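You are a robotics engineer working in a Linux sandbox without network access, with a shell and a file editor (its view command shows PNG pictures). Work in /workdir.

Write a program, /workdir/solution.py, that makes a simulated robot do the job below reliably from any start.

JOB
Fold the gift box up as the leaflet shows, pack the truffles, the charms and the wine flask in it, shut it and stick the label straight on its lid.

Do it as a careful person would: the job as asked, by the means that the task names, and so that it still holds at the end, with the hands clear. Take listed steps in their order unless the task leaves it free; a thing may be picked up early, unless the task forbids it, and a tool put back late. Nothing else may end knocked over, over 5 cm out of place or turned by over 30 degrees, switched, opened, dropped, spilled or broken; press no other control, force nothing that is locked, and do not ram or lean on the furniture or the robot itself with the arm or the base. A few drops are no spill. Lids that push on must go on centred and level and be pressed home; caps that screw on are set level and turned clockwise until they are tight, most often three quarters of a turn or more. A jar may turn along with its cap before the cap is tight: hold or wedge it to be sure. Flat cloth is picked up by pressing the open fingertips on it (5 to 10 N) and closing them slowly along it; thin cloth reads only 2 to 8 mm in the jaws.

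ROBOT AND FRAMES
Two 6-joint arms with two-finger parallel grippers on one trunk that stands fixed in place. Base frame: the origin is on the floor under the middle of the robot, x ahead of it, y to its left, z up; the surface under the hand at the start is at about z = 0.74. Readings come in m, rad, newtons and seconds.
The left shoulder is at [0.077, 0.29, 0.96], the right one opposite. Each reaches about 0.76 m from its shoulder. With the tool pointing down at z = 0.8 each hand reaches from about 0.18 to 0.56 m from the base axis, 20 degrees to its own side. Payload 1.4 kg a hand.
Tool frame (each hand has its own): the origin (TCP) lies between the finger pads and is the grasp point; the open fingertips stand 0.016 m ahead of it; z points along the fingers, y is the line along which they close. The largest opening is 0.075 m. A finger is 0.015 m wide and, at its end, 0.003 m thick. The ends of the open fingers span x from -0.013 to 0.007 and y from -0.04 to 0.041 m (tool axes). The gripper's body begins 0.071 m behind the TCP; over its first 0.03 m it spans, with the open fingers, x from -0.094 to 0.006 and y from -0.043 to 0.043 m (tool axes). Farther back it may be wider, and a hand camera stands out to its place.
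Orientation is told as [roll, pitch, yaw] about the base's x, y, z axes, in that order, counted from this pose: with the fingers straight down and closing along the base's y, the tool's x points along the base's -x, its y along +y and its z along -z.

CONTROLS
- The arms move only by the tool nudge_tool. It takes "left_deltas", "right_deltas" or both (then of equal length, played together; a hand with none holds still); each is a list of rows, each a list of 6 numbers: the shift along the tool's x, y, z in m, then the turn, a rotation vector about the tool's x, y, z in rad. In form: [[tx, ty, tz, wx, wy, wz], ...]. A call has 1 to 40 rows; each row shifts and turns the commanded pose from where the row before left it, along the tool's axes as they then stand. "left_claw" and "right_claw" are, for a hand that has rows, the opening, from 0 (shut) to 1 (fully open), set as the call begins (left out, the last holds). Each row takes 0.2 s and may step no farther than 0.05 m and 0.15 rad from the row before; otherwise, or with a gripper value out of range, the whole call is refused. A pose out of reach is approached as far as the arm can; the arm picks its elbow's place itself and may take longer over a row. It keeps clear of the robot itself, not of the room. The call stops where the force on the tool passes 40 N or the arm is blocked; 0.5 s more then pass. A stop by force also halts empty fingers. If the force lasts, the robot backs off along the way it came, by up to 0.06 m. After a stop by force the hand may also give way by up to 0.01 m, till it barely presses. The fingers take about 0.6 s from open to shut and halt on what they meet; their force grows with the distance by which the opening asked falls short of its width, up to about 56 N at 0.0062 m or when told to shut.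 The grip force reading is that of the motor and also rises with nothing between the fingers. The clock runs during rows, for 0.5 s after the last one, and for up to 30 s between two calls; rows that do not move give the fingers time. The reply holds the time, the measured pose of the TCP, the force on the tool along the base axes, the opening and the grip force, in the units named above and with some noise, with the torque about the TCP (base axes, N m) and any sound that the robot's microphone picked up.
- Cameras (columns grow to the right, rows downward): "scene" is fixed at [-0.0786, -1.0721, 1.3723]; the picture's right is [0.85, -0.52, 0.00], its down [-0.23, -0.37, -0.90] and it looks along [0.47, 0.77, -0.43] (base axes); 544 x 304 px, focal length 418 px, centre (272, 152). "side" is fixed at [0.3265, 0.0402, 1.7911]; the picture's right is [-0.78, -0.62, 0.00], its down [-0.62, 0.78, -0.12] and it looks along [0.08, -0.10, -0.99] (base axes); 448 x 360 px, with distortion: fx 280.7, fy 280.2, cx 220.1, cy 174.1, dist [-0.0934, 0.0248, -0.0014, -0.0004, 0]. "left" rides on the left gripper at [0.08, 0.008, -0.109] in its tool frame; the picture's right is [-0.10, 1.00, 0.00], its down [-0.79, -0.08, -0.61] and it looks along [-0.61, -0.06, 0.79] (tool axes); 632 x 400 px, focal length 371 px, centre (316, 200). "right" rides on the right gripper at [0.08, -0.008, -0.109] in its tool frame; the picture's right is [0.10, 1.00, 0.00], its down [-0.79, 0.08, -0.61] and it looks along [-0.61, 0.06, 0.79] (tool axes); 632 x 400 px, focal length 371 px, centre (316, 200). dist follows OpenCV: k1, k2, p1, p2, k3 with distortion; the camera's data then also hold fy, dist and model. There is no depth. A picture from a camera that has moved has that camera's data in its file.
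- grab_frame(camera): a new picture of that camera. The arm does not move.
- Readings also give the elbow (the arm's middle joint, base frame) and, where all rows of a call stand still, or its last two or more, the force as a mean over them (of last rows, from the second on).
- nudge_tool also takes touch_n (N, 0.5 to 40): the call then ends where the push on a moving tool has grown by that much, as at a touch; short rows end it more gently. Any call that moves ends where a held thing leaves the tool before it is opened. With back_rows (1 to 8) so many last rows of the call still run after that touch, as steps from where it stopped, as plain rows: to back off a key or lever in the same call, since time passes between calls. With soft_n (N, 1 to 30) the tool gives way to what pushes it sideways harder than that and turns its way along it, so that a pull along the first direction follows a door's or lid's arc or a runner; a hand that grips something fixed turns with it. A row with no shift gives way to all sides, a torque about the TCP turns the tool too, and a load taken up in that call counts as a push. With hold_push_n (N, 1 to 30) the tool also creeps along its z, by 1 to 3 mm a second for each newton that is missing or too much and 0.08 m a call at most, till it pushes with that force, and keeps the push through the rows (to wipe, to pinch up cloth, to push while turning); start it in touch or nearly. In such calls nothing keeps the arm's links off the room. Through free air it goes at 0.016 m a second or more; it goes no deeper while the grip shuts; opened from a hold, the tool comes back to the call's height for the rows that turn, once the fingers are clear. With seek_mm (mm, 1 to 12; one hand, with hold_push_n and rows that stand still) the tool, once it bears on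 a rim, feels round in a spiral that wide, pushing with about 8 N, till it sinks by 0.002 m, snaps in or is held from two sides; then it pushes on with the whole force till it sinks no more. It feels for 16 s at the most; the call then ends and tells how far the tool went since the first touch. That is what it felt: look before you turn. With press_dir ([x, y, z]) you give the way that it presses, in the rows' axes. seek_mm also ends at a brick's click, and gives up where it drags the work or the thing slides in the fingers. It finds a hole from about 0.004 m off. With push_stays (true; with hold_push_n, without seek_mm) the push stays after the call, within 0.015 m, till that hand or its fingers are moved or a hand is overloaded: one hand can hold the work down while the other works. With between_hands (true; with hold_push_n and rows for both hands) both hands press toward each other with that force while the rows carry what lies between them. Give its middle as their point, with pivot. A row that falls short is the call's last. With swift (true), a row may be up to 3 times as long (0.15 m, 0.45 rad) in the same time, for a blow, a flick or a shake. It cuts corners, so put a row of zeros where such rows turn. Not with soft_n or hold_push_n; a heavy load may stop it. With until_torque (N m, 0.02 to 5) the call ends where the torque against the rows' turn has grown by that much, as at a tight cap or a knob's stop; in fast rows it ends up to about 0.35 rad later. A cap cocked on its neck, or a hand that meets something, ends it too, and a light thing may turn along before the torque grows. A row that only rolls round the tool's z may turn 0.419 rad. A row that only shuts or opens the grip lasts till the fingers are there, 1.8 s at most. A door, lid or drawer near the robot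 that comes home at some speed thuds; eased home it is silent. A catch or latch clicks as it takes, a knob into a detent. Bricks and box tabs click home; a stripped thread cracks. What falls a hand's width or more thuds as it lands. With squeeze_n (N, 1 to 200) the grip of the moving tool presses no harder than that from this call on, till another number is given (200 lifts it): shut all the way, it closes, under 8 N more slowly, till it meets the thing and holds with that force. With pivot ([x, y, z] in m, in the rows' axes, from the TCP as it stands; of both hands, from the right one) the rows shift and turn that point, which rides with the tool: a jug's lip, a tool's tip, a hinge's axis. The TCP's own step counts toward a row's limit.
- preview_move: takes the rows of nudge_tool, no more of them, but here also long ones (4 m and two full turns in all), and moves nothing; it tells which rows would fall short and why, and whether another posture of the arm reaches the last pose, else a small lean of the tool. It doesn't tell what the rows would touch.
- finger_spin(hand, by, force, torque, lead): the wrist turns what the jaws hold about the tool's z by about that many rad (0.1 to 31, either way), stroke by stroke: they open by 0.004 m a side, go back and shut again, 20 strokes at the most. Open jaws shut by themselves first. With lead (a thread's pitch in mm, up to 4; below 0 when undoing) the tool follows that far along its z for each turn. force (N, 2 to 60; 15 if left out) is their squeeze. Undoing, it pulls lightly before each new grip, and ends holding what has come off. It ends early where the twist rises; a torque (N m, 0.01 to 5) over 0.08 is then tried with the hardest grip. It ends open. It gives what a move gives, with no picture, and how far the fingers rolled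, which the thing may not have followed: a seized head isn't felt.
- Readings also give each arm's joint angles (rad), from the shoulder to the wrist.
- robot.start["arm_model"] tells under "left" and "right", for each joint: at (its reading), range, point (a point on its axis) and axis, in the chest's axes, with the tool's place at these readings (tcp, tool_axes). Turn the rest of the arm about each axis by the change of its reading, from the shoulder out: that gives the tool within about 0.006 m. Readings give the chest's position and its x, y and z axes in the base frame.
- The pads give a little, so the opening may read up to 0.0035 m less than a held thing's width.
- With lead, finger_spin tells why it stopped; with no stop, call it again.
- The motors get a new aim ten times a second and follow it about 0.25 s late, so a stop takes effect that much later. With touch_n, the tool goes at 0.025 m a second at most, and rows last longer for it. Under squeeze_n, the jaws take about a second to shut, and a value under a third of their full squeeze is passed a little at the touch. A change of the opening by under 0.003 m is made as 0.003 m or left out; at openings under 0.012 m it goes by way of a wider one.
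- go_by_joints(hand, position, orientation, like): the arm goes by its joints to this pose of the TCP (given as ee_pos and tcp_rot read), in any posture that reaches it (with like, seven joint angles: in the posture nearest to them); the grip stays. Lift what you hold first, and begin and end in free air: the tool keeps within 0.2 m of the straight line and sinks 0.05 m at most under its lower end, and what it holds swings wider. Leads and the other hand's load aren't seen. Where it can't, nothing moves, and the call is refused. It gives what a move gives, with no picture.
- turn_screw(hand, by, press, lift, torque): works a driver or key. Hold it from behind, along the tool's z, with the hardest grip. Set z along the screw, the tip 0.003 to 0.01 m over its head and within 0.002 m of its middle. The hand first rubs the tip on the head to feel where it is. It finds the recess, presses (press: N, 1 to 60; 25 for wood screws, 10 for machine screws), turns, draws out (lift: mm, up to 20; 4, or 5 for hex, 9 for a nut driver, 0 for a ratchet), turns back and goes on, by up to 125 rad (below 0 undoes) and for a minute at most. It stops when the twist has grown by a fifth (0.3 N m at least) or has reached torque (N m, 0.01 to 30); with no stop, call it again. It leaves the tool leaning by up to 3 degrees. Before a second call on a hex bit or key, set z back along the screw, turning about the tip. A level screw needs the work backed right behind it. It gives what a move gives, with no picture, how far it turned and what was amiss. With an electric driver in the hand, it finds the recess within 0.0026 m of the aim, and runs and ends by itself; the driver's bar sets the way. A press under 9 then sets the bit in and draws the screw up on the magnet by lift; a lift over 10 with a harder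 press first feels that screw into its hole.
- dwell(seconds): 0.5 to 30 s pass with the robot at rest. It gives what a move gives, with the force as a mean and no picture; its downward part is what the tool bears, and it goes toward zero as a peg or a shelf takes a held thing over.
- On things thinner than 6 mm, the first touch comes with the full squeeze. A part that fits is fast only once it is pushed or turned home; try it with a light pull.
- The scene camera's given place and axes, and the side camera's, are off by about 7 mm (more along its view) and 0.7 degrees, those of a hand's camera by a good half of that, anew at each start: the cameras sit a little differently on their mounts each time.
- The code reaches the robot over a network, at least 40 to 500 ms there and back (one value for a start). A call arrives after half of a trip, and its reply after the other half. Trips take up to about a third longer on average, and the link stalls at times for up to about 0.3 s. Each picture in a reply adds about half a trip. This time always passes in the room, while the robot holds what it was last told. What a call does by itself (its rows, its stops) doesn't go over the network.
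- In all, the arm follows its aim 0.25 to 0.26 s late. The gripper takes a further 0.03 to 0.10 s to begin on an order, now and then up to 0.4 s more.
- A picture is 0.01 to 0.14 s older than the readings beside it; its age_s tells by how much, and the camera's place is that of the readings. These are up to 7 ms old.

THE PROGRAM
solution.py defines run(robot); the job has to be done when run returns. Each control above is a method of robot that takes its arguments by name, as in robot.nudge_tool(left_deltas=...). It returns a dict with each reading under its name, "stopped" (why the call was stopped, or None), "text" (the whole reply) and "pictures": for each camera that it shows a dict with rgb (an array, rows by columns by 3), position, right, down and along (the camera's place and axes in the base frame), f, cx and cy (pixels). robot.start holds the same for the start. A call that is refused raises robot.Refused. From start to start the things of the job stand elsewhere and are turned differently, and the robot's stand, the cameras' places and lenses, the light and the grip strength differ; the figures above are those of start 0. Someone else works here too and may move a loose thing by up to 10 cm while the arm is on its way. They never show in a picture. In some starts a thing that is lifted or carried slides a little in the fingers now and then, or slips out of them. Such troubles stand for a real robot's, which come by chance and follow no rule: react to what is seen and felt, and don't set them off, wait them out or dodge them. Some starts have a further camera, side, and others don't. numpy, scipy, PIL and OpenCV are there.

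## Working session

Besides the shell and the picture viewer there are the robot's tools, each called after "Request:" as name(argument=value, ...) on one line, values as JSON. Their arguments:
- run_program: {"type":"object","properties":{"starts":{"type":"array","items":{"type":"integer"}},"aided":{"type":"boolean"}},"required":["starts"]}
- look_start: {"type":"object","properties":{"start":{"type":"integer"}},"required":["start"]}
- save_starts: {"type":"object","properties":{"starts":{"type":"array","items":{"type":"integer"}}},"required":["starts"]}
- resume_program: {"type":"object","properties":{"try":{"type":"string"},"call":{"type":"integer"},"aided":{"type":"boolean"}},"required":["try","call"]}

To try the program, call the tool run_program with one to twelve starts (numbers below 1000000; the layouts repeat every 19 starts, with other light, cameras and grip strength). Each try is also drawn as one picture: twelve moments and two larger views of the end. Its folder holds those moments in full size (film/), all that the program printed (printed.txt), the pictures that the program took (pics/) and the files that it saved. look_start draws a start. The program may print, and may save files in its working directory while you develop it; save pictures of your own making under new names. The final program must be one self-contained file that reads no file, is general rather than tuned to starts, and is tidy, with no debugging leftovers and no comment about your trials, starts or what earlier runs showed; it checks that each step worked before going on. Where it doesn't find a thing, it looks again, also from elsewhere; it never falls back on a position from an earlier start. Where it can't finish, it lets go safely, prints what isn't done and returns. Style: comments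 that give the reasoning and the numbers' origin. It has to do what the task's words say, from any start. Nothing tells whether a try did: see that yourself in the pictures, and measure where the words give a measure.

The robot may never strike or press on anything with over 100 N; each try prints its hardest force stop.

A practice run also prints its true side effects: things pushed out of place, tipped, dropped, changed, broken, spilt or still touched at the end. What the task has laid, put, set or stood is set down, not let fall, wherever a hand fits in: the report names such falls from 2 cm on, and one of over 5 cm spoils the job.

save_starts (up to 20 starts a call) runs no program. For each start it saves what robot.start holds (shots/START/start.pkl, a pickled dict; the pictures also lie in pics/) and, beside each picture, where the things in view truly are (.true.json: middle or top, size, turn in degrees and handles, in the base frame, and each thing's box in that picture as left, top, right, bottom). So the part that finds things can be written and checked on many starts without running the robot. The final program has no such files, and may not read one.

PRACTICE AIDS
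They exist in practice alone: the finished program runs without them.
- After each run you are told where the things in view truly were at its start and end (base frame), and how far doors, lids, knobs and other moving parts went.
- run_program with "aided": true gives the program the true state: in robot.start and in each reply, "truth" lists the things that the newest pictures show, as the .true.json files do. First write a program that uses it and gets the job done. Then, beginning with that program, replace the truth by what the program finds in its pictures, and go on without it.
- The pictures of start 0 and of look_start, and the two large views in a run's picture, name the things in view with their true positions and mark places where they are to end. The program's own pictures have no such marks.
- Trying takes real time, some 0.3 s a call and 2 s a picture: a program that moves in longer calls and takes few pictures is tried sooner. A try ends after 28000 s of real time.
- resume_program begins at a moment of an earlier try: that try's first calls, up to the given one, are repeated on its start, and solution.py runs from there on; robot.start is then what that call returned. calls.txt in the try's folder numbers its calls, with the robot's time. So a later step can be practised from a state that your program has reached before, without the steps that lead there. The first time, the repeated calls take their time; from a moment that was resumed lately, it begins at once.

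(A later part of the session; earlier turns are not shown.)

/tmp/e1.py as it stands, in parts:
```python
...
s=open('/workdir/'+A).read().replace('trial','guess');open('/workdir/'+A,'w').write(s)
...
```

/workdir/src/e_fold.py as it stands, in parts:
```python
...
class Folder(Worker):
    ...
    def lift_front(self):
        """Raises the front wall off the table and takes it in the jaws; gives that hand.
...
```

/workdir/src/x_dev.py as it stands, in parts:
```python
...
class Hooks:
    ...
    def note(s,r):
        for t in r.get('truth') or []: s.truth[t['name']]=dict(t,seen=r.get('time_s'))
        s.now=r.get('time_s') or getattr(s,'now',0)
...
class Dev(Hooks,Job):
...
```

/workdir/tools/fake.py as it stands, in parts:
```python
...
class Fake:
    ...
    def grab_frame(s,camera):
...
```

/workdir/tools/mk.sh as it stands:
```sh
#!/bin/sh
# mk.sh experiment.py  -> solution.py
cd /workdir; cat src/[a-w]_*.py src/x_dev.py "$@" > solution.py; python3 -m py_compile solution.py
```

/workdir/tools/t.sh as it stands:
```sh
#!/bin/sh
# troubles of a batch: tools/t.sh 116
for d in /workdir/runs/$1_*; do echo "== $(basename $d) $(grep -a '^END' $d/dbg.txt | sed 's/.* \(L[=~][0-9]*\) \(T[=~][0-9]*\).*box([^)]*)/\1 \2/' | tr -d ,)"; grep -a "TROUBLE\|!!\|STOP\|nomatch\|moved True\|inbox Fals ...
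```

Request:
run_program(starts=[273,283,267,268,270,272,274,275,277,279], aided=true)

```text
start 273: the program ran to its end; ended at 985 s after 404 calls; force stops 0; side effects: none; picture: runs/157_start273/film.png
truly, at the start (base frame, m): gift box middle [0.383, 0.024, 0.741], turned -70.0 degrees; truffles middle [0.388, 0.352, 0.753], turned 74.0 degrees; gift box inside top [0.387, 0.026, 0.743], turned -70.0 degrees; charms middle [0.47, 0.328, 0.753], turned 74.0 degrees; wine flask middle [0.307, 0.376, 0.755], turned 164.0 degrees; label middle [0.395, -0.358, 0.815], turned -105.0 degrees; label feeder middle [0.437, -0.369, 0.777], turned -105.0 degrees; gift box left inner wall middle [0.313, 0.218, 0.741], turned to 0.0 degrees (shut 90.0, open 0.0); gift box left wall top middle [0.326, 0.182, 0.741], turned to 0.0 degrees (shut 90.0, open 0.0); gift box left outer wall middle [0.339, 0.146, 0.741], turned to -0.0 degrees (shut 90.0, open 0.0); gift tray middle [0.388, 0.352, 0.746], turned 74.0 degrees; gift box left back ear middle [0.429, 0.164, 0.741], turned to 0.0 degrees (shut 90.0, open 0.0); gift box left front ear middle [0.259, 0.101, 0.741], turned to -0.0 degrees (shut 90.0, open 0.0); gift box left lid wing middle [0.517, 0.189, 0.741], turned to 0.0 degrees (shut 90.0, open 0.0); gift box right inner wall middle [0.454, -0.169, 0.741], turned to 0.0 degrees (shut 90.0, open 0.0); gift box right front ear middle [0.338, -0.115, 0.741], turned to -0.0 degrees (shut 90.0, open 0.0)
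truly, at the end (base frame, m): gift box middle [0.331, 0.007, 0.741], turned -82.0 degrees; truffles middle [0.329, 0.011, 0.751], turned -83.0 degrees; gift box inside top [0.335, 0.008, 0.743], turned -82.0 degrees; charms middle [0.331, 0.009, 0.768], turned 98.0 degrees; wine flask middle [0.33, 0.008, 0.786], turned 8.0 degrees; label middle [0.333, -0.011, 0.812], turned -82.0 degrees; label feeder middle [0.436, -0.369, 0.777], turned -105.0 degrees; gift tray middle [0.388, 0.352, 0.746], turned 74.0 degrees; gift box left wall top middle [0.319, 0.097, 0.812], turned to 91.8 degrees (shut 90.0, open 0.0); gift box left outer wall middle [0.318, 0.1, 0.777], turned to 89.6 degrees (shut 90.0, open 0.0); gift box right wall top middle [0.343, -0.082, 0.812], turned to 92.8 degrees (shut 90.0, open 0.0); gift box left back ear middle [0.349, 0.101, 0.775], turned to 89.5 degrees (shut 90.0, open 0.0); gift box left inner wall middle [0.319, 0.093, 0.777], turned to 87.7 degrees (shut 90.0, open 0.0); gift box left lid wing middle [0.322, 0.088, 0.784], turned to 91.7 degrees (shut 90.0, open 0.0); gift box left front ear middle [0.288, 0.092, 0.776], turned to 89.5 degrees (shut 90.0, open 0.0); gift box right front ear middle [0.312, -0.086, 0.776], turned to 89.5 degrees (shut 90.0, open 0.0)
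truly, parts that move: gift box left inner wall turns from 90 (shut) to 0 (open) degrees: 0 at the start, 0 to 110.3 on the way, 87.7 at the end; gift box left wall top turns from 90 (shut) to 0 (open) degrees: 0 at the start, 0 to 94.7 on the way, 91.8 at the end; gift box left outer wall turns from 90 (shut) to 0 (open) degrees: -0 at the start, -0.8 to 90.3 on the way, 89.6 at the end; gift box left back ear turns from 90 (shut) to 0 (open) degrees: 0 at the start, 0 to 123.9 on the way, 89.5 at the end; gift box left front ear turns from 90 (shut) to 0 (open) degrees: -0 at the start, -21.9 to 146.8 on the way, 89.5 at the end; gift box left lid wing turns from 90 (shut) to 0 (open) degrees: 0 at the start, -1.4 to 159.7 on the way, 91.7 at the end; gift box right inner wall turns from 90 (shut) to 0 (open) degrees: 0 at the start, -0.1 to 103.6 on the way, 86.6 at the end; gift box right front ear turns from 90 (shut) to 0 (open) degrees: -0 at the start, -21.9 to 143.2 on the way, 89.5 at the end

start 283: the program ran to its end; ended at 997 s after 412 calls; force stops 0; side effects: none; picture: runs/157_start283/film.png
truly, at the start (base frame, m): gift box middle [0.463, -0.119, 0.741], turned -99.0 degrees; truffles middle [0.468, 0.218, 0.753], turned -67.0 degrees; gift box inside top [0.467, -0.12, 0.743], turned -99.0 degrees; charms middle [0.39, 0.184, 0.753], turned -67.0 degrees; wine flask middle [0.547, 0.251, 0.755], turned 23.0 degrees; label middle [0.402, -0.514, 0.815], turned -127.0 degrees; gift box left front ear middle [0.391, 0.009, 0.741], turned to -0.0 degrees (shut 90.0, open 0.0); gift box right front ear middle [0.355, -0.219, 0.741], turned to -0.0 degrees (shut 90.0, open 0.0); gift box front wall middle [0.372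, -0.105, 0.741], turned to 0.0 degrees (shut 90.0, open 0.0); gift tray middle [0.468, 0.218, 0.746], turned -67.0 degrees; gift box left inner wall middle [0.495, 0.085, 0.741], turned to 0.0 degrees (shut 90.0, open 0.0); gift box left wall top middle [0.489, 0.047, 0.741], turned to 0.0 degrees (shut 90.0, open 0.0); gift box left outer wall middle [0.483, 0.008, 0.741], turned to -0.0 degrees (shut 90.0, open 0.0); gift box right outer wall middle [0.443, -0.247, 0.741], turned to -0.0 degrees (shut 90.0, open 0.0); gift box right wall top middle [0.437, -0.285, 0.741], turned to 0.0 degrees (shut 90.0, open 0.0); gift box right inner wall middle [0.431, -0.323, 0.741], turned to 0.0 degrees (shut 90.0, open 0.0)
truly, at the end (base frame, m): gift box middle [0.336, -0.021, 0.741], turned -78.0 degrees; truffles middle [0.336, -0.015, 0.751], turned -78.0 degrees; gift box inside top [0.34, -0.02, 0.743], turned -78.0 degrees; charms middle [0.335, -0.023, 0.768], turned -78.0 degrees; wine flask middle [0.336, -0.02, 0.786], turned 12.0 degrees; label middle [0.34, -0.043, 0.812], turned -79.0 degrees; gift box right wall top middle [0.355, -0.109, 0.812], turned to 93.5 degrees (shut 90.0, open 0.0); gift tray middle [0.463, 0.224, 0.746], turned -70.0 degrees; gift box right front ear middle [0.324, -0.115, 0.776], turned to 89.5 degrees (shut 90.0, open 0.0); gift box right outer wall middle [0.355, -0.112, 0.777], turned to 89.6 degrees (shut 90.0, open 0.0); gift box right inner wall middle [0.354, -0.105, 0.777], turned to 86.0 degrees (shut 90.0, open 0.0); gift box right lid wing middle [0.355, -0.099, 0.784], turned to 93.6 degrees (shut 90.0, open 0.0); gift box right back ear middle [0.385, -0.103, 0.775], turned to 89.5 degrees (shut 90.0, open 0.0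); gift box left wall top middle [0.318, 0.067, 0.812], turned to 91.6 degrees (shut 90.0, open 0.0); gift box left outer wall middle [0.317, 0.071, 0.777], turned to 89.6 degrees (shut 90.0, open 0.0); gift box left back ear middle [0.348, 0.074, 0.775], turned to 89.5 degrees (shut 90.0, open 0.0)
truly, parts that move: gift box left front ear turns from 90 (shut) to 0 (open) degrees: -0 at the start, -24.3 to 146.9 on the way, 89.5 at the end; gift box right front ear turns from 90 (shut) to 0 (open) degrees: -0 at the start, -24.3 to 149.5 on the way, 89.5 at the end; gift box front wall turns from 90 (shut) to 0 (open) degrees: 0 at the start, -46.3 to 147.1 on the way, 89.4 at the end; gift box left inner wall turns from 90 (shut) to 0 (open) degrees: 0 at the start, 0 to 111.9 on the way, 87.8 at the end; gift box left wall top turns from 90 (shut) to 0 (open) degrees: 0 at the start, -0.1 to 94.9 on the way, 91.6 at the end; gift box left outer wall turns from 90 (shut) to 0 (open) degrees: -0 at the start, -0.8 to 90.4 on the way, 89.6 at the end; gift box right outer wall turns from 90 (shut) to 0 (open) degrees: -0 at the start, -3.8 to 90.3 on the way, 89.6 at the end; gift box right wall top turns from 90 (shut) to 0 (open) degrees: 0 at the start, -0.1 to 99.4 on the way, 93.5 at the end

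start 267: the program ran to its end; ended at 1109 s after 422 calls; force stops 0; side effects: none; picture: runs/157_start267/film.png
truly, at the start (base frame, m): gift box middle [0.324, -0.036, 0.741], turned -121.0 degrees; truffles middle [0.369, 0.286, 0.753], turned -81.0 degrees; gift box inside top [0.328, -0.038, 0.743], turned -121.0 degrees; charms middle [0.285, 0.274, 0.753], turned -81.0 degrees; wine flask middle [0.453, 0.299, 0.755], turned 9.0 degrees; label middle [0.338, -0.446, 0.815], turned -64.0 degrees; gift box front wall middle [0.246, 0.012, 0.741], turned to 0.0 degrees (shut 90.0, open 0.0); gift box right outer wall middle [0.258, -0.146, 0.741], turned to -0.0 degrees (shut 90.0, open 0.0); gift box right front ear middle [0.187, -0.087, 0.741], turned to -0.0 degrees (shut 90.0, open 0.0); gift box left front ear middle [0.306, 0.11, 0.741], turned to -0.0 degrees (shut 90.0, open 0.0); gift box right wall top middle [0.238, -0.179, 0.741], turned to 0.0 degrees (shut 90.0, open 0.0); gift box back wall middle [0.403, -0.083, 0.741], turned to -0.0 degrees (shut 90.0, open 0.0); gift box right back ear middle [0.343, -0.181, 0.741], turned to 0.0 degrees (shut 90.0, open 0.0); gift box right inner wall middle [0.218, -0.212, 0.741], turned to 0.0 degrees (shut 90.0, open 0.0); gift tray middle [0.369, 0.286, 0.746], turned -81.0 degrees; gift box left wall top middle [0.411, 0.108, 0.741], turned to 0.0 degrees (shut 90.0, open 0.0)
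truly, at the end (base frame, m): gift box middle [0.359, 0.0, 0.741], turned -70.0 degrees; truffles middle [0.357, 0.005, 0.751], turned -70.0 degrees; gift box inside top [0.363, 0.001, 0.743], turned -70.0 degrees; charms middle [0.358, 0.001, 0.768], turned -70.0 degrees; wine flask middle [0.357, 0.001, 0.786], turned 18.0 degrees; label middle [0.368, -0.02, 0.812], turned -71.0 degrees; label feeder middle [0.377, -0.427, 0.777], turned -64.0 degrees; gift tray middle [0.368, 0.289, 0.746], turned -82.0 degrees; gift box left wall top middle [0.329, 0.085, 0.812], turned to 91.7 degrees (shut 90.0, open 0.0); gift box left back ear middle [0.357, 0.095, 0.775], turned to 89.5 degrees (shut 90.0, open 0.0); gift box right wall top middle [0.39, -0.085, 0.812], turned to 93.1 degrees (shut 90.0, open 0.0); gift box right front ear middle [0.36, -0.096, 0.776], turned to 89.5 degrees (shut 90.0, open 0.0); gift box left outer wall middle [0.327, 0.088, 0.777], turned to 89.6 degrees (shut 90.0, open 0.0); gift box left inner wall middle [0.33, 0.081, 0.777], turned to 87.7 degrees (shut 90.0, open 0.0); gift box left lid wing middle [0.333, 0.077, 0.784], turned to 91.4 degrees (shut 90.0, open 0.0); gift box right outer wall middle [0.391, -0.088, 0.777], turned to 89.6 degrees (shut 90.0, open 0.0)
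truly, parts that move: gift box front wall turns from 90 (shut) to 0 (open) degrees: 0 at the start, -40.9 to 148.8 on the way, 89.4 at the end; gift box right outer wall turns from 90 (shut) to 0 (open) degrees: -0 at the start, -3.7 to 90.4 on the way, 89.6 at the end; gift box right front ear turns from 90 (shut) to 0 (open) degrees: -0 at the start, -34.2 to 145.3 on the way, 89.5 at the end; gift box left front ear turns from 90 (shut) to 0 (open) degrees: -0 at the start, -34.2 to 145.9 on the way, 89.5 at the end; gift box right wall top turns from 90 (shut) to 0 (open) degrees: 0 at the start, 0 to 99.2 on the way, 93.1 at the end; gift box back wall turns from 90 (shut) to 0 (open) degrees: -0 at the start, -0.1 to 138.5 on the way, 91 at the end; gift box right back ear turns from 90 (shut) to 0 (open) degrees: 0 at the start, -0.4 to 143 on the way, 89.5 at the end; gift box right inner wall turns from 90 (shut) to 0 (open) degrees: 0 at the start, 0 to 106.7 on the way, 86.3 at the end

start 268: the program ran to its end; ended at 900 s after 409 calls; force stops 0; side effects: none; picture: runs/157_start268/film.png
truly, at the start (base frame, m): gift box middle [0.384, 0.037, 0.741], turned -110.0 degrees; truffles middle [0.471, 0.39, 0.753], turned -82.0 degrees; gift box inside top [0.387, 0.036, 0.743], turned -110.0 degrees; charms middle [0.387, 0.378, 0.753], turned -82.0 degrees; wine flask middle [0.555, 0.403, 0.755], turned 8.0 degrees; label middle [0.399, -0.316, 0.815], turned -74.0 degrees; gift box right front ear middle [0.259, -0.039, 0.741], turned to -0.0 degrees (shut 90.0, open 0.0); gift box front wall middle [0.298, 0.069, 0.741], turned to 0.0 degrees (shut 90.0, open 0.0); gift box right outer wall middle [0.339, -0.084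, 0.741], turned to -0.0 degrees (shut 90.0, open 0.0); gift box right wall top middle [0.325, -0.12, 0.741], turned to 0.0 degrees (shut 90.0, open 0.0); gift box right inner wall middle [0.312, -0.156, 0.741], turned to 0.0 degrees (shut 90.0, open 0.0); gift box left front ear middle [0.339, 0.177, 0.741], turned to -0.0 degrees (shut 90.0, open 0.0); gift box right back ear middle [0.428, -0.102, 0.741], turned to 0.0 degrees (shut 90.0, open 0.0); gift box back wall middle [0.47, 0.005, 0.741], turned to -0.0 degrees (shut 90.0, open 0.0); gift box left outer wall middle [0.429, 0.158, 0.741], turned to -0.0 degrees (shut 90.0, open 0.0); gift box left wall top middle [0.442, 0.195, 0.741], turned to 0.0 degrees (shut 90.0, open 0.0)
truly, at the end (base frame, m): gift box middle [0.333, 0.008, 0.741], turned -80.0 degrees; truffles middle [0.333, 0.014, 0.751], turned -80.0 degrees; gift box inside top [0.337, 0.009, 0.743], turned -80.0 degrees; charms middle [0.334, 0.008, 0.768], turned -80.0 degrees; wine flask middle [0.335, 0.008, 0.786], turned 9.0 degrees; label middle [0.334, -0.011, 0.812], turned -81.0 degrees; label feeder middle [0.441, -0.304, 0.777], turned -74.0 degrees; gift tray middle [0.471, 0.39, 0.746], turned -82.0 degrees; gift box left wall top middle [0.317, 0.097, 0.812], turned to 91.4 degrees (shut 90.0, open 0.0); gift box right wall top middle [0.348, -0.081, 0.812], turned to 92.9 degrees (shut 90.0, open 0.0); gift box left outer wall middle [0.317, 0.1, 0.777], turned to 89.6 degrees (shut 90.0, open 0.0); gift box left back ear middle [0.348, 0.102, 0.775], turned to 89.5 degrees (shut 90.0, open 0.0); gift box left lid wing middle [0.321, 0.09, 0.784], turned to 89.4 degrees (shut 90.0, open 0.0); gift box left inner wall middle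 [0.318, 0.093, 0.777], turned to 88.0 degrees (shut 90.0, open 0.0); gift box right front ear middle [0.317, -0.086, 0.776], turned to 89.5 degrees (shut 90.0, open 0.0); gift box left front ear middle [0.286, 0.092, 0.776], turned to 89.5 degrees (shut 90.0, open 0.0)
truly, parts that move: gift box right front ear turns from 90 (shut) to 0 (open) degrees: -0 at the start, -30.6 to 144.7 on the way, 89.5 at the end; gift box front wall turns from 90 (shut) to 0 (open) degrees: 0 at the start, -42.8 to 147.9 on the way, 89.4 at the end; gift box right outer wall turns from 90 (shut) to 0 (open) degrees: -0 at the start, -4.4 to 90.4 on the way, 89.6 at the end; gift box right wall top turns from 90 (shut) to 0 (open) degrees: 0 at the start, -1.3 to 99.3 on the way, 92.9 at the end; gift box right inner wall turns from 90 (shut) to 0 (open) degrees: 0 at the start, -1.2 to 102.6 on the way, 86.5 at the end; gift box left front ear turns from 90 (shut) to 0 (open) degrees: -0 at the start, -28.3 to 144.1 on the way, 89.5 at the end; gift box right back ear turns from 90 (shut) to 0 (open) degrees: 0 at the start, -0.6 to 143.1 on the way, 89.5 at the end; gift box back wall turns from 90 (shut) to 0 (open) degrees: -0 at the start, -0 to 138.9 on the way, 91 at the end

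start 270: the program ran to its end; ended at 962 s after 435 calls; force stops 0; side effects: none; picture: runs/157_start270/film.png
truly, at the start (base frame, m): gift box middle [0.351, -0.128, 0.741], turned -65.0 degrees; truffles middle [0.426, 0.174, 0.753], turned -98.0 degrees; gift box inside top [0.355, -0.126, 0.743], turned -65.0 degrees; charms middle [0.342, 0.186, 0.753], turned -98.0 degrees; wine flask middle [0.51, 0.162, 0.755], turned -8.0 degrees; label middle [0.375, -0.527, 0.815], turned -105.0 degrees; gift box left inner wall middle [0.263, 0.059, 0.741], turned to 0.0 degrees (shut 90.0, open 0.0); gift box left wall top middle [0.28, 0.024, 0.741], turned to 0.0 degrees (shut 90.0, open 0.0); gift box left outer wall middle [0.296, -0.011, 0.741], turned to -0.0 degrees (shut 90.0, open 0.0); gift box right front ear middle [0.318, -0.271, 0.741], turned to -0.0 degrees (shut 90.0, open 0.0); gift box left back ear middle [0.384, 0.015, 0.741], turned to 0.0 degrees (shut 90.0, open 0.0); gift box left front ear middle [0.22, -0.062, 0.741], turned to -0.0 degrees (shut 90.0, open 0.0); gift box front wall middle [0.268, -0.167, 0.741], turned to 0.0 degrees (shut 90.0, open 0.0); gift box right outer wall middle [0.406, -0.245, 0.741], turned to -0.0 degrees (shut 90.0, open 0.0); gift box right wall top middle [0.422, -0.28, 0.741], turned to 0.0 degrees (shut 90.0, open 0.0); gift box right inner wall middle [0.439, -0.314, 0.741], turned to 0.0 degrees (shut 90.0, open 0.0)
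truly, at the end (base frame, m): gift box middle [0.338, -0.065, 0.741], turned -73.0 degrees; gift box inside top [0.342, -0.064, 0.743], turned -73.0 degrees; charms middle [0.339, -0.066, 0.768], turned -74.0 degrees; wine flask middle [0.338, -0.064, 0.786], turned 17.0 degrees; label middle [0.339, -0.084, 0.812], turned -74.0 degrees; gift box right wall top middle [0.364, -0.152, 0.812], turned to 92.9 degrees (shut 90.0, open 0.0); gift box right front ear middle [0.334, -0.161, 0.776], turned to 89.5 degrees (shut 90.0, open 0.0); gift box right outer wall middle [0.365, -0.155, 0.777], turned to 89.6 degrees (shut 90.0, open 0.0); gift box right lid wing middle [0.364, -0.143, 0.784], turned to 90.3 degrees (shut 90.0, open 0.0); gift box right inner wall middle [0.363, -0.148, 0.777], turned to 86.5 degrees (shut 90.0, open 0.0); gift tray middle [0.427, 0.178, 0.746], turned -97.0 degrees; gift box lid middle [0.339, -0.065, 0.81], turned to 91.5 degrees (shut 90.0, open 0.0); label feeder middle [0.417, -0.538, 0.777], turned -105.0 degrees; gift box front wall middle [0.284, -0.082, 0.777], turned to 89.4 degrees (shut 90.0, open 0.0); gift box tuck flap middle [0.287, -0.081, 0.776], turned to 88.2 degrees (shut 90.0, open 0.0); gift box left wall top middle [0.312, 0.021, 0.812], turned to 91.3 degrees (shut 90.0, open 0.0)
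truly, parts that move: gift box left inner wall turns from 90 (shut) to 0 (open) degrees: 0 at the start, 0 to 111.5 on the way, 88.1 at the end; gift box left wall top turns from 90 (shut) to 0 (open) degrees: 0 at the start, 0 to 94.3 on the way, 91.3 at the end; gift box left outer wall turns from 90 (shut) to 0 (open) degrees: -0 at the start, -1.5 to 90.4 on the way, 89.6 at the end; gift box right front ear turns from 90 (shut) to 0 (open) degrees: -0 at the start, -28.2 to 144.9 on the way, 89.5 at the end; gift box left back ear turns from 90 (shut) to 0 (open) degrees: 0 at the start, 0 to 131.1 on the way, 89.5 at the end; gift box left front ear turns from 90 (shut) to 0 (open) degrees: -0 at the start, -28.2 to 142.9 on the way, 89.5 at the end; gift box front wall turns from 90 (shut) to 0 (open) degrees: 0 at the start, -51.1 to 147.4 on the way, 89.4 at the end; gift box right outer wall turns from 90 (shut) to 0 (open) degrees: -0 at the start, -4.2 to 90.4 on the way, 89.6 at the end

start 272: the program ran to its end; ended at 1001 s after 424 calls; force stops 0; side effects: none; picture: runs/157_start272/film.png
truly, at the start (base frame, m): gift box middle [0.442, -0.018, 0.741], turned -120.0 degrees; truffles middle [0.465, 0.302, 0.753], turned -85.0 degrees; gift box inside top [0.446, -0.02, 0.743], turned -120.0 degrees; charms middle [0.381, 0.294, 0.753], turned -85.0 degrees; wine flask middle [0.55, 0.309, 0.755], turned 5.0 degrees; label middle [0.477, -0.393, 0.815], turned -118.0 degrees; gift box left front ear middle [0.421, 0.127, 0.741], turned to -0.0 degrees (shut 90.0, open 0.0); gift box right front ear middle [0.306, -0.072, 0.741], turned to -0.0 degrees (shut 90.0, open 0.0); gift box front wall middle [0.363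, 0.028, 0.741], turned to 0.0 degrees (shut 90.0, open 0.0); gift tray middle [0.465, 0.302, 0.746], turned -85.0 degrees; gift box right outer wall middle [0.377, -0.129, 0.741], turned to -0.0 degrees (shut 90.0, open 0.0); gift box left outer wall middle [0.507, 0.094, 0.741], turned to -0.0 degrees (shut 90.0, open 0.0); gift box right wall top middle [0.358, -0.163, 0.741], turned to 0.0 degrees (shut 90.0, open 0.0); gift box left wall top middle [0.526, 0.128, 0.741], turned to 0.0 degrees (shut 90.0, open 0.0); gift box right inner wall middle [0.339, -0.196, 0.741], turned to 0.0 degrees (shut 90.0, open 0.0); gift box left inner wall middle [0.545, 0.161, 0.741], turned to 0.0 degrees (shut 90.0, open 0.0)
truly, at the end (base frame, m): gift box middle [0.344, 0.047, 0.741], turned -73.0 degrees; truffles middle [0.341, 0.053, 0.751], turned -73.0 degrees; gift box inside top [0.348, 0.048, 0.743], turned -73.0 degrees; charms middle [0.344, 0.047, 0.768], turned -73.0 degrees; wine flask middle [0.342, 0.05, 0.786], turned 16.0 degrees; label middle [0.347, 0.025, 0.812], turned -74.0 degrees; gift box left wall top middle [0.318, 0.133, 0.812], turned to 92.0 degrees (shut 90.0, open 0.0); gift tray middle [0.465, 0.302, 0.746], turned -85.0 degrees; gift box left back ear middle [0.347, 0.142, 0.775], turned to 89.5 degrees (shut 90.0, open 0.0); gift box left outer wall middle [0.317, 0.136, 0.777], turned to 89.6 degrees (shut 90.0, open 0.0); gift box left lid wing middle [0.322, 0.126, 0.784], turned to 90.4 degrees (shut 90.0, open 0.0); gift box left inner wall middle [0.319, 0.13, 0.777], turned to 87.4 degrees (shut 90.0, open 0.0); gift box left front ear middle [0.288, 0.124, 0.776], turned to 89.5 degrees (shut 90.0, open 0.0); label feeder middle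 [0.515, -0.413, 0.777], turned -118.0 degrees; gift box lid middle [0.345, 0.047, 0.81], turned to 91.4 degrees (shut 90.0, open 0.0); gift box back wall middle [0.398, 0.063, 0.777], turned to 91.0 degrees (shut 90.0, open 0.0)
truly, parts that move: gift box left front ear turns from 90 (shut) to 0 (open) degrees: -0 at the start, -28.4 to 150.1 on the way, 89.5 at the end; gift box right front ear turns from 90 (shut) to 0 (open) degrees: -0 at the start, -28.4 to 145.9 on the way, 89.5 at the end; gift box front wall turns from 90 (shut) to 0 (open) degrees: 0 at the start, -44.2 to 147.4 on the way, 89.4 at the end; gift box right outer wall turns from 90 (shut) to 0 (open) degrees: -0 at the start, -4.2 to 90.3 on the way, 89.6 at the end; gift box left outer wall turns from 90 (shut) to 0 (open) degrees: -0 at the start, -0.8 to 90.4 on the way, 89.6 at the end; gift box right wall top turns from 90 (shut) to 0 (open) degrees: 0 at the start, -0.1 to 99 on the way, 93.1 at the end; gift box left wall top turns from 90 (shut) to 0 (open) degrees: 0 at the start, -0.1 to 95.5 on the way, 92 at the end; gift box right inner wall turns from 90 (shut) to 0 (open) degrees: 0 at the start, -0.1 to 105.9 on the way, 86.4 at the end

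start 274: the program ran to its end; ended at 969 s after 420 calls; force stops 0; side effects: none; picture: runs/157_start274/film.png
truly, at the start (base frame, m): gift box middle [0.369, -0.037, 0.741], turned -59.0 degrees; truffles middle [0.466, 0.289, 0.753], turned -86.0 degrees; gift box inside top [0.373, -0.035, 0.743], turned -59.0 degrees; charms middle [0.381, 0.283, 0.753], turned -86.0 degrees; wine flask middle [0.551, 0.294, 0.755], turned 4.0 degrees; label middle [0.464, -0.389, 0.815], turned -124.0 degrees; gift box front wall middle [0.29, -0.083, 0.741], turned to 0.0 degrees (shut 90.0, open 0.0); gift box left inner wall middle [0.264, 0.141, 0.741], turned to 0.0 degrees (shut 90.0, open 0.0); gift box right front ear middle [0.35, -0.182, 0.741], turned to -0.0 degrees (shut 90.0, open 0.0); gift box left wall top middle [0.284, 0.108, 0.741], turned to -0.0 degrees (shut 90.0, open 0.0); gift box left front ear middle [0.233, 0.017, 0.741], turned to -0.0 degrees (shut 90.0, open 0.0); gift box left back ear middle [0.389, 0.109, 0.741], turned to 0.0 degrees (shut 90.0, open 0.0); gift box right outer wall middle [0.435, -0.148, 0.741], turned to -0.0 degrees (shut 90.0, open 0.0); gift box left outer wall middle [0.304, 0.075, 0.741], turned to -0.0 degrees (shut 90.0, open 0.0); gift tray middle [0.466, 0.289, 0.746], turned -86.0 degrees; gift box back wall middle [0.449, 0.01, 0.741], turned to -0.0 degrees (shut 90.0, open 0.0)
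truly, at the end (base frame, m): gift box middle [0.338, 0.008, 0.741], turned -82.0 degrees; truffles middle [0.339, 0.015, 0.751], turned -82.0 degrees; gift box inside top [0.342, 0.009, 0.743], turned -82.0 degrees; charms middle [0.338, 0.008, 0.768], turned -82.0 degrees; wine flask middle [0.339, 0.01, 0.786], turned 8.0 degrees; label middle [0.34, -0.009, 0.812], turned -83.0 degrees; gift tray middle [0.468, 0.292, 0.746], turned -87.0 degrees; gift box left wall top middle [0.325, 0.097, 0.812], turned to 91.9 degrees (shut 90.0, open 0.0); label feeder middle [0.499, -0.412, 0.777], turned -124.0 degrees; gift box right wall top middle [0.351, -0.081, 0.812], turned to 93.3 degrees (shut 90.0, open 0.0); gift box left outer wall middle [0.325, 0.101, 0.777], turned to 89.6 degrees (shut 90.0, open 0.0); gift box left back ear middle [0.356, 0.102, 0.775], turned to 89.5 degrees (shut 90.0, open 0.0); gift box left inner wall middle [0.326, 0.093, 0.777], turned to 87.5 degrees (shut 90.0, open 0.0); gift box left lid wing middle [0.328, 0.089, 0.784], turned to 90.5 degrees (shut 90.0, open 0.0); gift box left front ear middle [0.294, 0.093, 0.776], turned to 89.5 degrees (shut 90.0, open 0.0); gift box right outer wall middle [0.352, -0.085, 0.777], turned to 89.6 degrees (shut 90.0, open 0.0)
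truly, parts that move: gift box front wall turns from 90 (shut) to 0 (open) degrees: 0 at the start, -45.2 to 145.5 on the way, 89.4 at the end; gift box left inner wall turns from 90 (shut) to 0 (open) degrees: 0 at the start, -0.8 to 111.4 on the way, 87.5 at the end; gift box right front ear turns from 90 (shut) to 0 (open) degrees: -0 at the start, -19.9 to 145.3 on the way, 89.5 at the end; gift box left wall top turns from 90 (shut) to 0 (open) degrees: -0 at the start, -1 to 94.4 on the way, 91.9 at the end; gift box left front ear turns from 90 (shut) to 0 (open) degrees: -0 at the start, -19.9 to 147.9 on the way, 89.5 at the end; gift box left back ear turns from 90 (shut) to 0 (open) degrees: 0 at the start, -0.6 to 127.2 on the way, 89.5 at the end; gift box right outer wall turns from 90 (shut) to 0 (open) degrees: -0 at the start, -4.1 to 90.3 on the way, 89.6 at the end; gift box left outer wall turns from 90 (shut) to 0 (open) degrees: -0 at the start, -1.4 to 90.4 on the way, 89.6 at the end

start 275: the program ran to its end; ended at 960 s after 429 calls; force stops 0; side effects: none; picture: runs/157_start275/film.png
truly, at the start (base frame, m): gift box middle [0.432, -0.109, 0.741], turned -71.0 degrees; truffles middle [0.419, 0.245, 0.753], turned -94.0 degrees; gift box inside top [0.436, -0.108, 0.743], turned -71.0 degrees; charms middle [0.335, 0.251, 0.753], turned -94.0 degrees; wine flask middle [0.504, 0.239, 0.755], turned -4.0 degrees; label middle [0.365, -0.444, 0.815], turned -109.0 degrees; gift box left inner wall middle [0.364, 0.085, 0.741], turned to 0.0 degrees (shut 90.0, open 0.0); gift tray middle [0.419, 0.245, 0.746], turned -94.0 degrees; gift box left wall top middle [0.377, 0.049, 0.741], turned to 0.0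 degrees (shut 90.0, open 0.0); gift box front wall middle [0.345, -0.139, 0.741], turned to 0.0 degrees (shut 90.0, open 0.0); gift box left front ear middle [0.309, -0.03, 0.741], turned to -0.0 degrees (shut 90.0, open 0.0); gift box left outer wall middle [0.39, 0.013, 0.741], turned to -0.0 degrees (shut 90.0, open 0.0); gift box left back ear middle [0.48, 0.029, 0.741], turned to 0.0 degrees (shut 90.0, open 0.0); gift box right front ear middle [0.384, -0.248, 0.741], turned to -0.0 degrees (shut 90.0, open 0.0); gift box right outer wall middle [0.475, -0.231, 0.741], turned to -0.0 degrees (shut 90.0, open 0.0); gift box left lid wing middle [0.568, 0.053, 0.741], turned to 0.0 degrees (shut 90.0, open 0.0)
truly, at the end (base frame, m): gift box middle [0.342, 0.005, 0.741], turned -82.0 degrees; truffles middle [0.343, 0.011, 0.751], turned -82.0 degrees; gift box inside top [0.346, 0.005, 0.743], turned -82.0 degrees; charms middle [0.343, 0.006, 0.768], turned -82.0 degrees; wine flask middle [0.342, 0.006, 0.786], turned 8.0 degrees; label middle [0.343, -0.012, 0.812], turned -83.0 degrees; gift tray middle [0.419, 0.245, 0.746], turned -94.0 degrees; label feeder middle [0.406, -0.458, 0.777], turned -109.0 degrees; gift box left wall top middle [0.329, 0.094, 0.812], turned to 91.8 degrees (shut 90.0, open 0.0); gift box right wall top middle [0.355, -0.085, 0.812], turned to 93.1 degrees (shut 90.0, open 0.0); gift box left outer wall middle [0.329, 0.097, 0.777], turned to 89.6 degrees (shut 90.0, open 0.0); gift box right front ear middle [0.324, -0.089, 0.776], turned to 89.5 degrees (shut 90.0, open 0.0); gift box left back ear middle [0.36, 0.098, 0.775], turned to 89.5 degrees (shut 90.0, open 0.0); gift box left inner wall middle [0.33, 0.09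, 0.777], turned to 87.6 degrees (shut 90.0, open 0.0); gift box left lid wing middle [0.333, 0.085, 0.784], turned to 91.7 degrees (shut 90.0, open 0.0); gift box right outer wall middle [0.356, -0.088, 0.777], turned to 89.6 degrees (shut 90.0, open 0.0)
truly, parts that move: gift box left inner wall turns from 90 (shut) to 0 (open) degrees: 0 at the start, 0 to 108.9 on the way, 87.6 at the end; gift box left wall top turns from 90 (shut) to 0 (open) degrees: 0 at the start, 0 to 94.3 on the way, 91.8 at the end; gift box front wall turns from 90 (shut) to 0 (open) degrees: 0 at the start, -52.9 to 147.6 on the way, 89.4 at the end; gift box left front ear turns from 90 (shut) to 0 (open) degrees: -0 at the start, -29.1 to 147.7 on the way, 89.5 at the end; gift box left outer wall turns from 90 (shut) to 0 (open) degrees: -0 at the start, -1 to 90.3 on the way, 89.6 at the end; gift box left back ear turns from 90 (shut) to 0 (open) degrees: 0 at the start, 0 to 133.4 on the way, 89.5 at the end; gift box right front ear turns from 90 (shut) to 0 (open) degrees: -0 at the start, -29.1 to 143.2 on the way, 89.5 at the end; gift box right outer wall turns from 90 (shut) to 0 (open) degrees: -0 at the start, -4.1 to 90.4 on the way, 89.6 at the end

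start 277: the program ran to its end; ended at 923 s after 415 calls; force stops 0; side effects: none; picture: runs/157_start277/film.png
truly, at the start (base frame, m): gift box middle [0.414, -0.035, 0.741], turned -122.0 degrees; truffles middle [0.423, 0.36, 0.753], turned -98.0 degrees; gift box inside top [0.418, -0.037, 0.743], turned -122.0 degrees; charms middle [0.339, 0.372, 0.753], turned -98.0 degrees; wine flask middle [0.507, 0.347, 0.755], turned -8.0 degrees; label middle [0.447, -0.317, 0.815], turned -121.0 degrees; label feeder middle [0.484, -0.339, 0.777], turned -121.0 degrees; gift box right inner wall middle [0.307, -0.21, 0.741], turned to 0.0 degrees (shut 90.0, open 0.0); gift box left front ear middle [0.397, 0.111, 0.741], turned to -0.0 degrees (shut 90.0, open 0.0); gift tray middle [0.423, 0.36, 0.746], turned -98.0 degrees; gift box right wall top middle [0.327, -0.178, 0.741], turned to 0.0 degrees (shut 90.0, open 0.0); gift box front wall middle [0.336, 0.013, 0.741], turned to 0.0 degrees (shut 90.0, open 0.0); gift box left wall top middle [0.502, 0.109, 0.741], turned to 0.0 degrees (shut 90.0, open 0.0); gift box left inner wall middle [0.522, 0.141, 0.741], turned to 0.0 degrees (shut 90.0, open 0.0); gift box right back ear middle [0.431, -0.18, 0.741], turned to 0.0 degrees (shut 90.0, open 0.0); gift box left outer wall middle [0.482, 0.075, 0.741], turned to -0.0 degrees (shut 90.0, open 0.0)
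truly, at the end (base frame, m): gift box middle [0.341, 0.002, 0.741], turned -82.0 degrees; gift box inside top [0.345, 0.003, 0.743], turned -82.0 degrees; charms middle [0.341, 0.004, 0.768], turned -81.0 degrees; wine flask middle [0.34, 0.004, 0.786], turned 8.0 degrees; label middle [0.343, -0.018, 0.812], turned -83.0 degrees; gift tray middle [0.423, 0.36, 0.746], turned -98.0 degrees; label feeder middle [0.484, -0.339, 0.777], turned -121.0 degrees; gift box left wall top middle [0.329, 0.091, 0.812], turned to 91.6 degrees (shut 90.0, open 0.0); gift box right wall top middle [0.354, -0.087, 0.812], turned to 93.0 degrees (shut 90.0, open 0.0); gift box left outer wall middle [0.328, 0.095, 0.777], turned to 89.6 degrees (shut 90.0, open 0.0); gift box right front ear middle [0.323, -0.092, 0.776], turned to 89.5 degrees (shut 90.0, open 0.0); gift box left back ear middle [0.359, 0.096, 0.775], turned to 89.5 degrees (shut 90.0, open 0.0); gift box right outer wall middle [0.354, -0.091, 0.777], turned to 89.6 degrees (shut 90.0, open 0.0); gift box left inner wall middle [0.329, 0.088, 0.777], turned to 87.8 degrees (shut 90.0, open 0.0); gift box left lid wing middle [0.332, 0.083, 0.784], turned to 91.6 degrees (shut 90.0, open 0.0); gift box left front ear middle [0.298, 0.087, 0.776], turned to 89.5 degrees (shut 90.0, open 0.0)
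truly, parts that move: gift box right inner wall turns from 90 (shut) to 0 (open) degrees: 0 at the start, -0.1 to 106 on the way, 86.4 at the end; gift box left front ear turns from 90 (shut) to 0 (open) degrees: -0 at the start, -28.9 to 150.4 on the way, 89.5 at the end; gift box right wall top turns from 90 (shut) to 0 (open) degrees: 0 at the start, 0 to 99.4 on the way, 93 at the end; gift box front wall turns from 90 (shut) to 0 (open) degrees: 0 at the start, -42.2 to 148.4 on the way, 89.4 at the end; gift box left wall top turns from 90 (shut) to 0 (open) degrees: 0 at the start, 0 to 97.9 on the way, 91.6 at the end; gift box left inner wall turns from 90 (shut) to 0 (open) degrees: 0 at the start, 0 to 110.3 on the way, 87.8 at the end; gift box right back ear turns from 90 (shut) to 0 (open) degrees: 0 at the start, -0.3 to 141.3 on the way, 89.5 at the end; gift box left outer wall turns from 90 (shut) to 0 (open) degrees: -0 at the start, -1 to 90.4 on the way, 89.6 at the end

start 279: the program ran to its end; ended at 1079 s after 419 calls; force stops 0; side effects: none; picture: runs/157_start279/film.png
truly, at the start (base frame, m): gift box middle [0.362, -0.05, 0.741], turned -108.0 degrees; truffles middle [0.423, 0.322, 0.753], turned -73.0 degrees; gift box inside top [0.366, -0.051, 0.743], turned -108.0 degrees; charms middle [0.342, 0.297, 0.753], turned -73.0 degrees; wine flask middle [0.505, 0.347, 0.755], turned 17.0 degrees; label middle [0.386, -0.453, 0.815], turned -71.0 degrees; gift box front wall middle [0.275, -0.022, 0.741], turned to 0.0 degrees (shut 90.0, open 0.0); gift box right front ear middle [0.24, -0.132, 0.741], turned to -0.0 degrees (shut 90.0, open 0.0); gift box right outer wall middle [0.322, -0.173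, 0.741], turned to -0.0 degrees (shut 90.0, open 0.0); gift box left front ear middle [0.311, 0.087, 0.741], turned to -0.0 degrees (shut 90.0, open 0.0); gift box right wall top middle [0.311, -0.21, 0.741], turned to 0.0 degrees (shut 90.0, open 0.0); gift box back wall middle [0.45, -0.078, 0.741], turned to -0.0 degrees (shut 90.0, open 0.0); gift box left outer wall middle [0.401, 0.073, 0.741], turned to -0.0 degrees (shut 90.0, open 0.0); gift box right inner wall middle [0.299, -0.246, 0.741], turned to 0.0 degrees (shut 90.0, open 0.0); gift box right back ear middle [0.413, -0.188, 0.741], turned to 0.0 degrees (shut 90.0, open 0.0); gift box left wall top middle [0.413, 0.11, 0.741], turned to 0.0 degrees (shut 90.0, open 0.0)
truly, at the end (base frame, m): gift box middle [0.382, 0.021, 0.741], turned -73.0 degrees; truffles middle [0.381, 0.026, 0.751], turned -73.0 degrees; gift box inside top [0.386, 0.022, 0.743], turned -73.0 degrees; charms middle [0.387, 0.023, 0.768], turned -73.0 degrees; wine flask middle [0.381, 0.021, 0.786], turned 17.0 degrees; label middle [0.392, 0.001, 0.812], turned -74.0 degrees; gift tray middle [0.424, 0.322, 0.746], turned -73.0 degrees; label feeder middle [0.427, -0.439, 0.777], turned -71.0 degrees; gift box left wall top middle [0.356, 0.107, 0.812], turned to 90.9 degrees (shut 90.0, open 0.0); gift box left outer wall middle [0.355, 0.11, 0.777], turned to 89.6 degrees (shut 90.0, open 0.0); gift box left back ear middle [0.385, 0.116, 0.775], turned to 89.5 degrees (shut 90.0, open 0.0); gift box left inner wall middle [0.357, 0.103, 0.777], turned to 88.6 degrees (shut 90.0, open 0.0); gift box left lid wing middle [0.36, 0.098, 0.784], turned to 93.8 degrees (shut 90.0, open 0.0); gift box left front ear middle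 [0.325, 0.097, 0.776], turned to 89.5 degrees (shut 90.0, open 0.0); gift box right front ear middle [0.378, -0.075, 0.776], turned to 89.5 degrees (shut 90.0, open 0.0); gift box right wall top middle [0.408, -0.066, 0.812], turned to 92.8 degrees (shut 90.0, open 0.0)
truly, parts that move: gift box front wall turns from 90 (shut) to 0 (open) degrees: 0 at the start, -42.8 to 146.4 on the way, 89.4 at the end; gift box right front ear turns from 90 (shut) to 0 (open) degrees: -0 at the start, -22.4 to 140.5 on the way, 89.5 at the end; gift box right outer wall turns from 90 (shut) to 0 (open) degrees: -0 at the start, -3.9 to 90.4 on the way, 89.6 at the end; gift box left front ear turns from 90 (shut) to 0 (open) degrees: -0 at the start, -22.4 to 146.5 on the way, 89.5 at the end; gift box right wall top turns from 90 (shut) to 0 (open) degrees: 0 at the start, 0 to 98.3 on the way, 92.8 at the end; gift box back wall turns from 90 (shut) to 0 (open) degrees: -0 at the start, -0.1 to 138.9 on the way, 91 at the end; gift box left outer wall turns from 90 (shut) to 0 (open) degrees: -0 at the start, -1.2 to 90.4 on the way, 89.6 at the end; gift box right inner wall turns from 90 (shut) to 0 (open) degrees: 0 at the start, -0.1 to 108.9 on the way, 86.6 at the end
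```

```bash
cd /workdir; tools/t.sh 157 | grep -v "held thing left"; cat tools/final.sh
```

```text
== 157_start267 L~92 T~88 c[-1 1 28 0 0] l[2 -22 72 -1 2] t[0 5 11 0 0] w[-2 2 46 -2 0]
== 157_start268 L~91 T~88 c[1 0 28 0 0] l[-2 -19 72 -1 2] t[1 6 11 0 0] w[2 0 46 -1 0]
== 157_start270 L=92 T=88 c[1 -1 28 -1 0] l[-5 -18 72 -1 2] t[4 3 11 1 0] w[0 1 46 0 0]
126 c33 lift_front  TROUBLE the jaws have missed it | box(364 -131 y28 t0)
== 157_start272 L=91 T~88 c[0 0 28 0 0] l[-4 -22 72 -1 2] t[-1 7 11 0 0] w[-1 3 46 -1 0]
742 c316 fold_wing R TROUBLE the crease has not stayed bent | box(352 48 y17 t0)
== 157_start273 L~92 T~88 c[0 2 28 0 0] l[-1 -18 72 0 2] t[-1 4 11 -1 0] w[-1 1 46 0 0]
   !! the left forearm leant on something, up to 4 N
   !! the left forearm leant on something, up to 4 N
== 157_start274 L~91 T~88 c[0 0 28 0 0] l[0 -17 72 -1 2] t[2 7 11 0 0] w[1 2 46 0 0]
== 157_start275 L~92 T~88 c[1 1 28 0 0] l[-1 -17 72 -1 2] t[2 6 11 0 0] w[0 1 46 0 0]
109 c33 lift_front  TROUBLE the jaws have missed it | box(432 -109 y19 t0)
== 157_start277 L~92 T~88 c[0 2 28 1 0] l[-1 -20 72 -1 2] t[4 7 11 0 0] w[-1 2 46 0 0]
== 157_start279 L~91 T~88 c[5 0 28 0 0] l[4 -22 72 -1 2] t[1 5 11 0 0] w[-1 0 46 0 0]
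== 157_start283 L~91 T~88 c[-1 -2 28 0 0] l[-1 -22 72 -1 2] t[1 6 11 0 0] w[0 1 46 0 0]
#!/bin/sh
cd /workdir; cat src/[a-w]_*.py > solution.py; python3 -m py_compile solution.py
```

```bash
cd /workdir; grep -B3 -A2 "forearm" runs/157_start273/dbg.txt | cut -c1-170; for s in 270 275; do sed -n '5,20p' runs/157_start$s/dbg.txt | cut -c1-170; done; echo; grep -h "lift_front.*TROUBLE" runs/1[3-5]*/dbg.txt | cut -c1-200 | sed 's/: the force on.*one//'; grep -l "lift_front" runs/1[3-5]*/dbg.txt | wc -l
```

```text
    settle off 5.0
    look L v42 q0.97  e(2.0 2.4 y-0.3) rfe+5 sh [-0.9  4.2 -1.3]
346 c131 take_lid  | B~85 F~86 L=4 b=85 lbe=76 lfe=84 lo=32 rfe~-8 box(329 -1 y0 t0)
   !! the left forearm leant on something, up to 4 N
360 c148 roll_wall L | B~85 F=84 L=5 b=84 lbe=89 lfe=89 li=39 lo=88 lt=92 rfe~-8 box(330 -1 y0 t0)
367 c152 pinch_wall L | B~84 F=85 L=5 b=85 lbe=90 lfe=90 li=86 lo=90 lt=81 rfe~-8 box(330 -1 y-1 t0)
   !! the left forearm leant on something, up to 4 N
   !! heard: click, click
383 c157 lock_wall L | B=87 F=88 L=4 lbe=90 lfe=90 li=99 lo=90 lt=82 rfe~-8 box(331 0 y-1 t2)
    look R v20 q0.99  e(-0.8 -0.6 y0.5)  sh [-0.5 -0.9  1.1]
89 c37 make_room R | b=30 box(364 -131 y27 t0)
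    look R v22 q0.99  e(-0.7 -0.9 y0.7)  sh [-0.6  0.4  1.1]
94 c46 make_room R |  box(364 -131 y27 t0)
    bear [ 0.1  0.0 24.0] dz -4.8
126 c33 lift_front  TROUBLE the jaws have missed it |  box(364 -131 y28 t0)
    look R v24 q0.99  e(-0.2 -0.7 y-0.2)  sh [-0.8 -0.1  0.5]
135 c70 make_room R |  box(364 -131 y28 t0)
    bear [-1.0  3.3 24.4] dz -6.5
    look L v26 q0.98  e(-0.1 -0.0 y-0.3)  sh [ 0.9 -0.5 -0.2]
171 c66 lift_front  | F~71 box(369 -131 y28 t0)
180 c92 carry R   | F=82 box(339 -160 y10 t0)
    look L v28 q0.93  e(-1.0 0.5 y0.0)  sh [-0.8 -0.6 -0.6]
    bear [-0.3  1.3 21.5] dz -3.6
    settle off 2.7
    look L v30 q0.95  e(0.2 0.4 y-0.2)  sh [-3.3  0.9 -1.5]
77 c37 make_room R |  box(432 -109 y19 t0)
    bear [ 1.0  1.4 24.1] dz -5.0
109 c33 lift_front  TROUBLE the jaws have missed it |  box(432 -109 y19 t0)
    look R v22 q0.98  e(0.2 -3.6 y0.6)  sh [-1.0  0.4  0.3]
119 c61 make_room R |  box(432 -109 y19 t0)
    bear [-1.3  0.0 24.0] dz -5.1
    look L v24 q0.94  e(1.2 -2.2 y0.5)  sh [ 1.0 -0.7 -0.3]
156 c57 lift_front  | F~70 box(436 -110 y20 t0)
168 c83 carry R   | F=83 box(347 -76 y4 t0)
    look L v26 q0.99  e(0.8 -2.5 y-0.1) F+5 sh [-1.3  0.7  2.2]
    bear [ 1.9 -0.2 21.1] dz -2.2
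    look L v28 q0.99  e(1.7 -1.4 y0.7) F+3 sh [ 2.2  0.4 -3.8]
220 c89 flip  | B~63 F~89 box(335 -78 y4 t0)
242 c108 overfold_front  | B~55 F=90 b=62 lfe=-13 lo=2 rfe=-13 box(335 -73 y4 t2)
    look L v30 q0.96  e(1.4 -4.0 y0.2) rfe+7 sh [ 1.2  0.3 -1.9]
250 c108 set_front  | B=61 F=90 lfe=-13 rfe=-13 box(332 -73 y4 t0)

116 c33 lift_front  TROUBLE the jaws have missed it |  box(364 -131 y28 t0)
148 c63 lift_front  TROUBLE stopped in row 2 (left hand) | F=16 box(3
169 c82 lift_front  TROUBLE stopped in row 4 (left hand) | F=3 box(36
107 c33 lift_front  TROUBLE stopped in row 4 (right hand) | F=8 box(3
112 c33 lift_front  TROUBLE end | F=8 box(365 -129 y27 t0)
108 c33 lift_front  TROUBLE stopped in row 2 (left hand) | B=2 F=44 b
126 c33 lift_front  TROUBLE the jaws have missed it |  box(364 -131 y28 t0)
109 c33 lift_front  TROUBLE the jaws have missed it |  box(432 -109 y19 t0)
53
```

```bash
cd /workdir; cat > dev/n3.py <<'E'

def run(robot):
    g=robot.g=Dev(robot,'157_start275/s1',33);g.keep=False
    g.watch=g.split=('lift_front',)
    op=Dev.play
    def play(s,paths,*a,**k):
        r=op(s,paths,*a,**k)
        if s.stage=='lift_front' and s.robot._n>12: s.note(s.robot.grab_frame(camera='scene'))
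        return r
    Dev.play=play
    try: g.lift_front()
    except Trouble as t: pass
E
tools/mk.sh dev/n3.py
```

```text
(no output)
```

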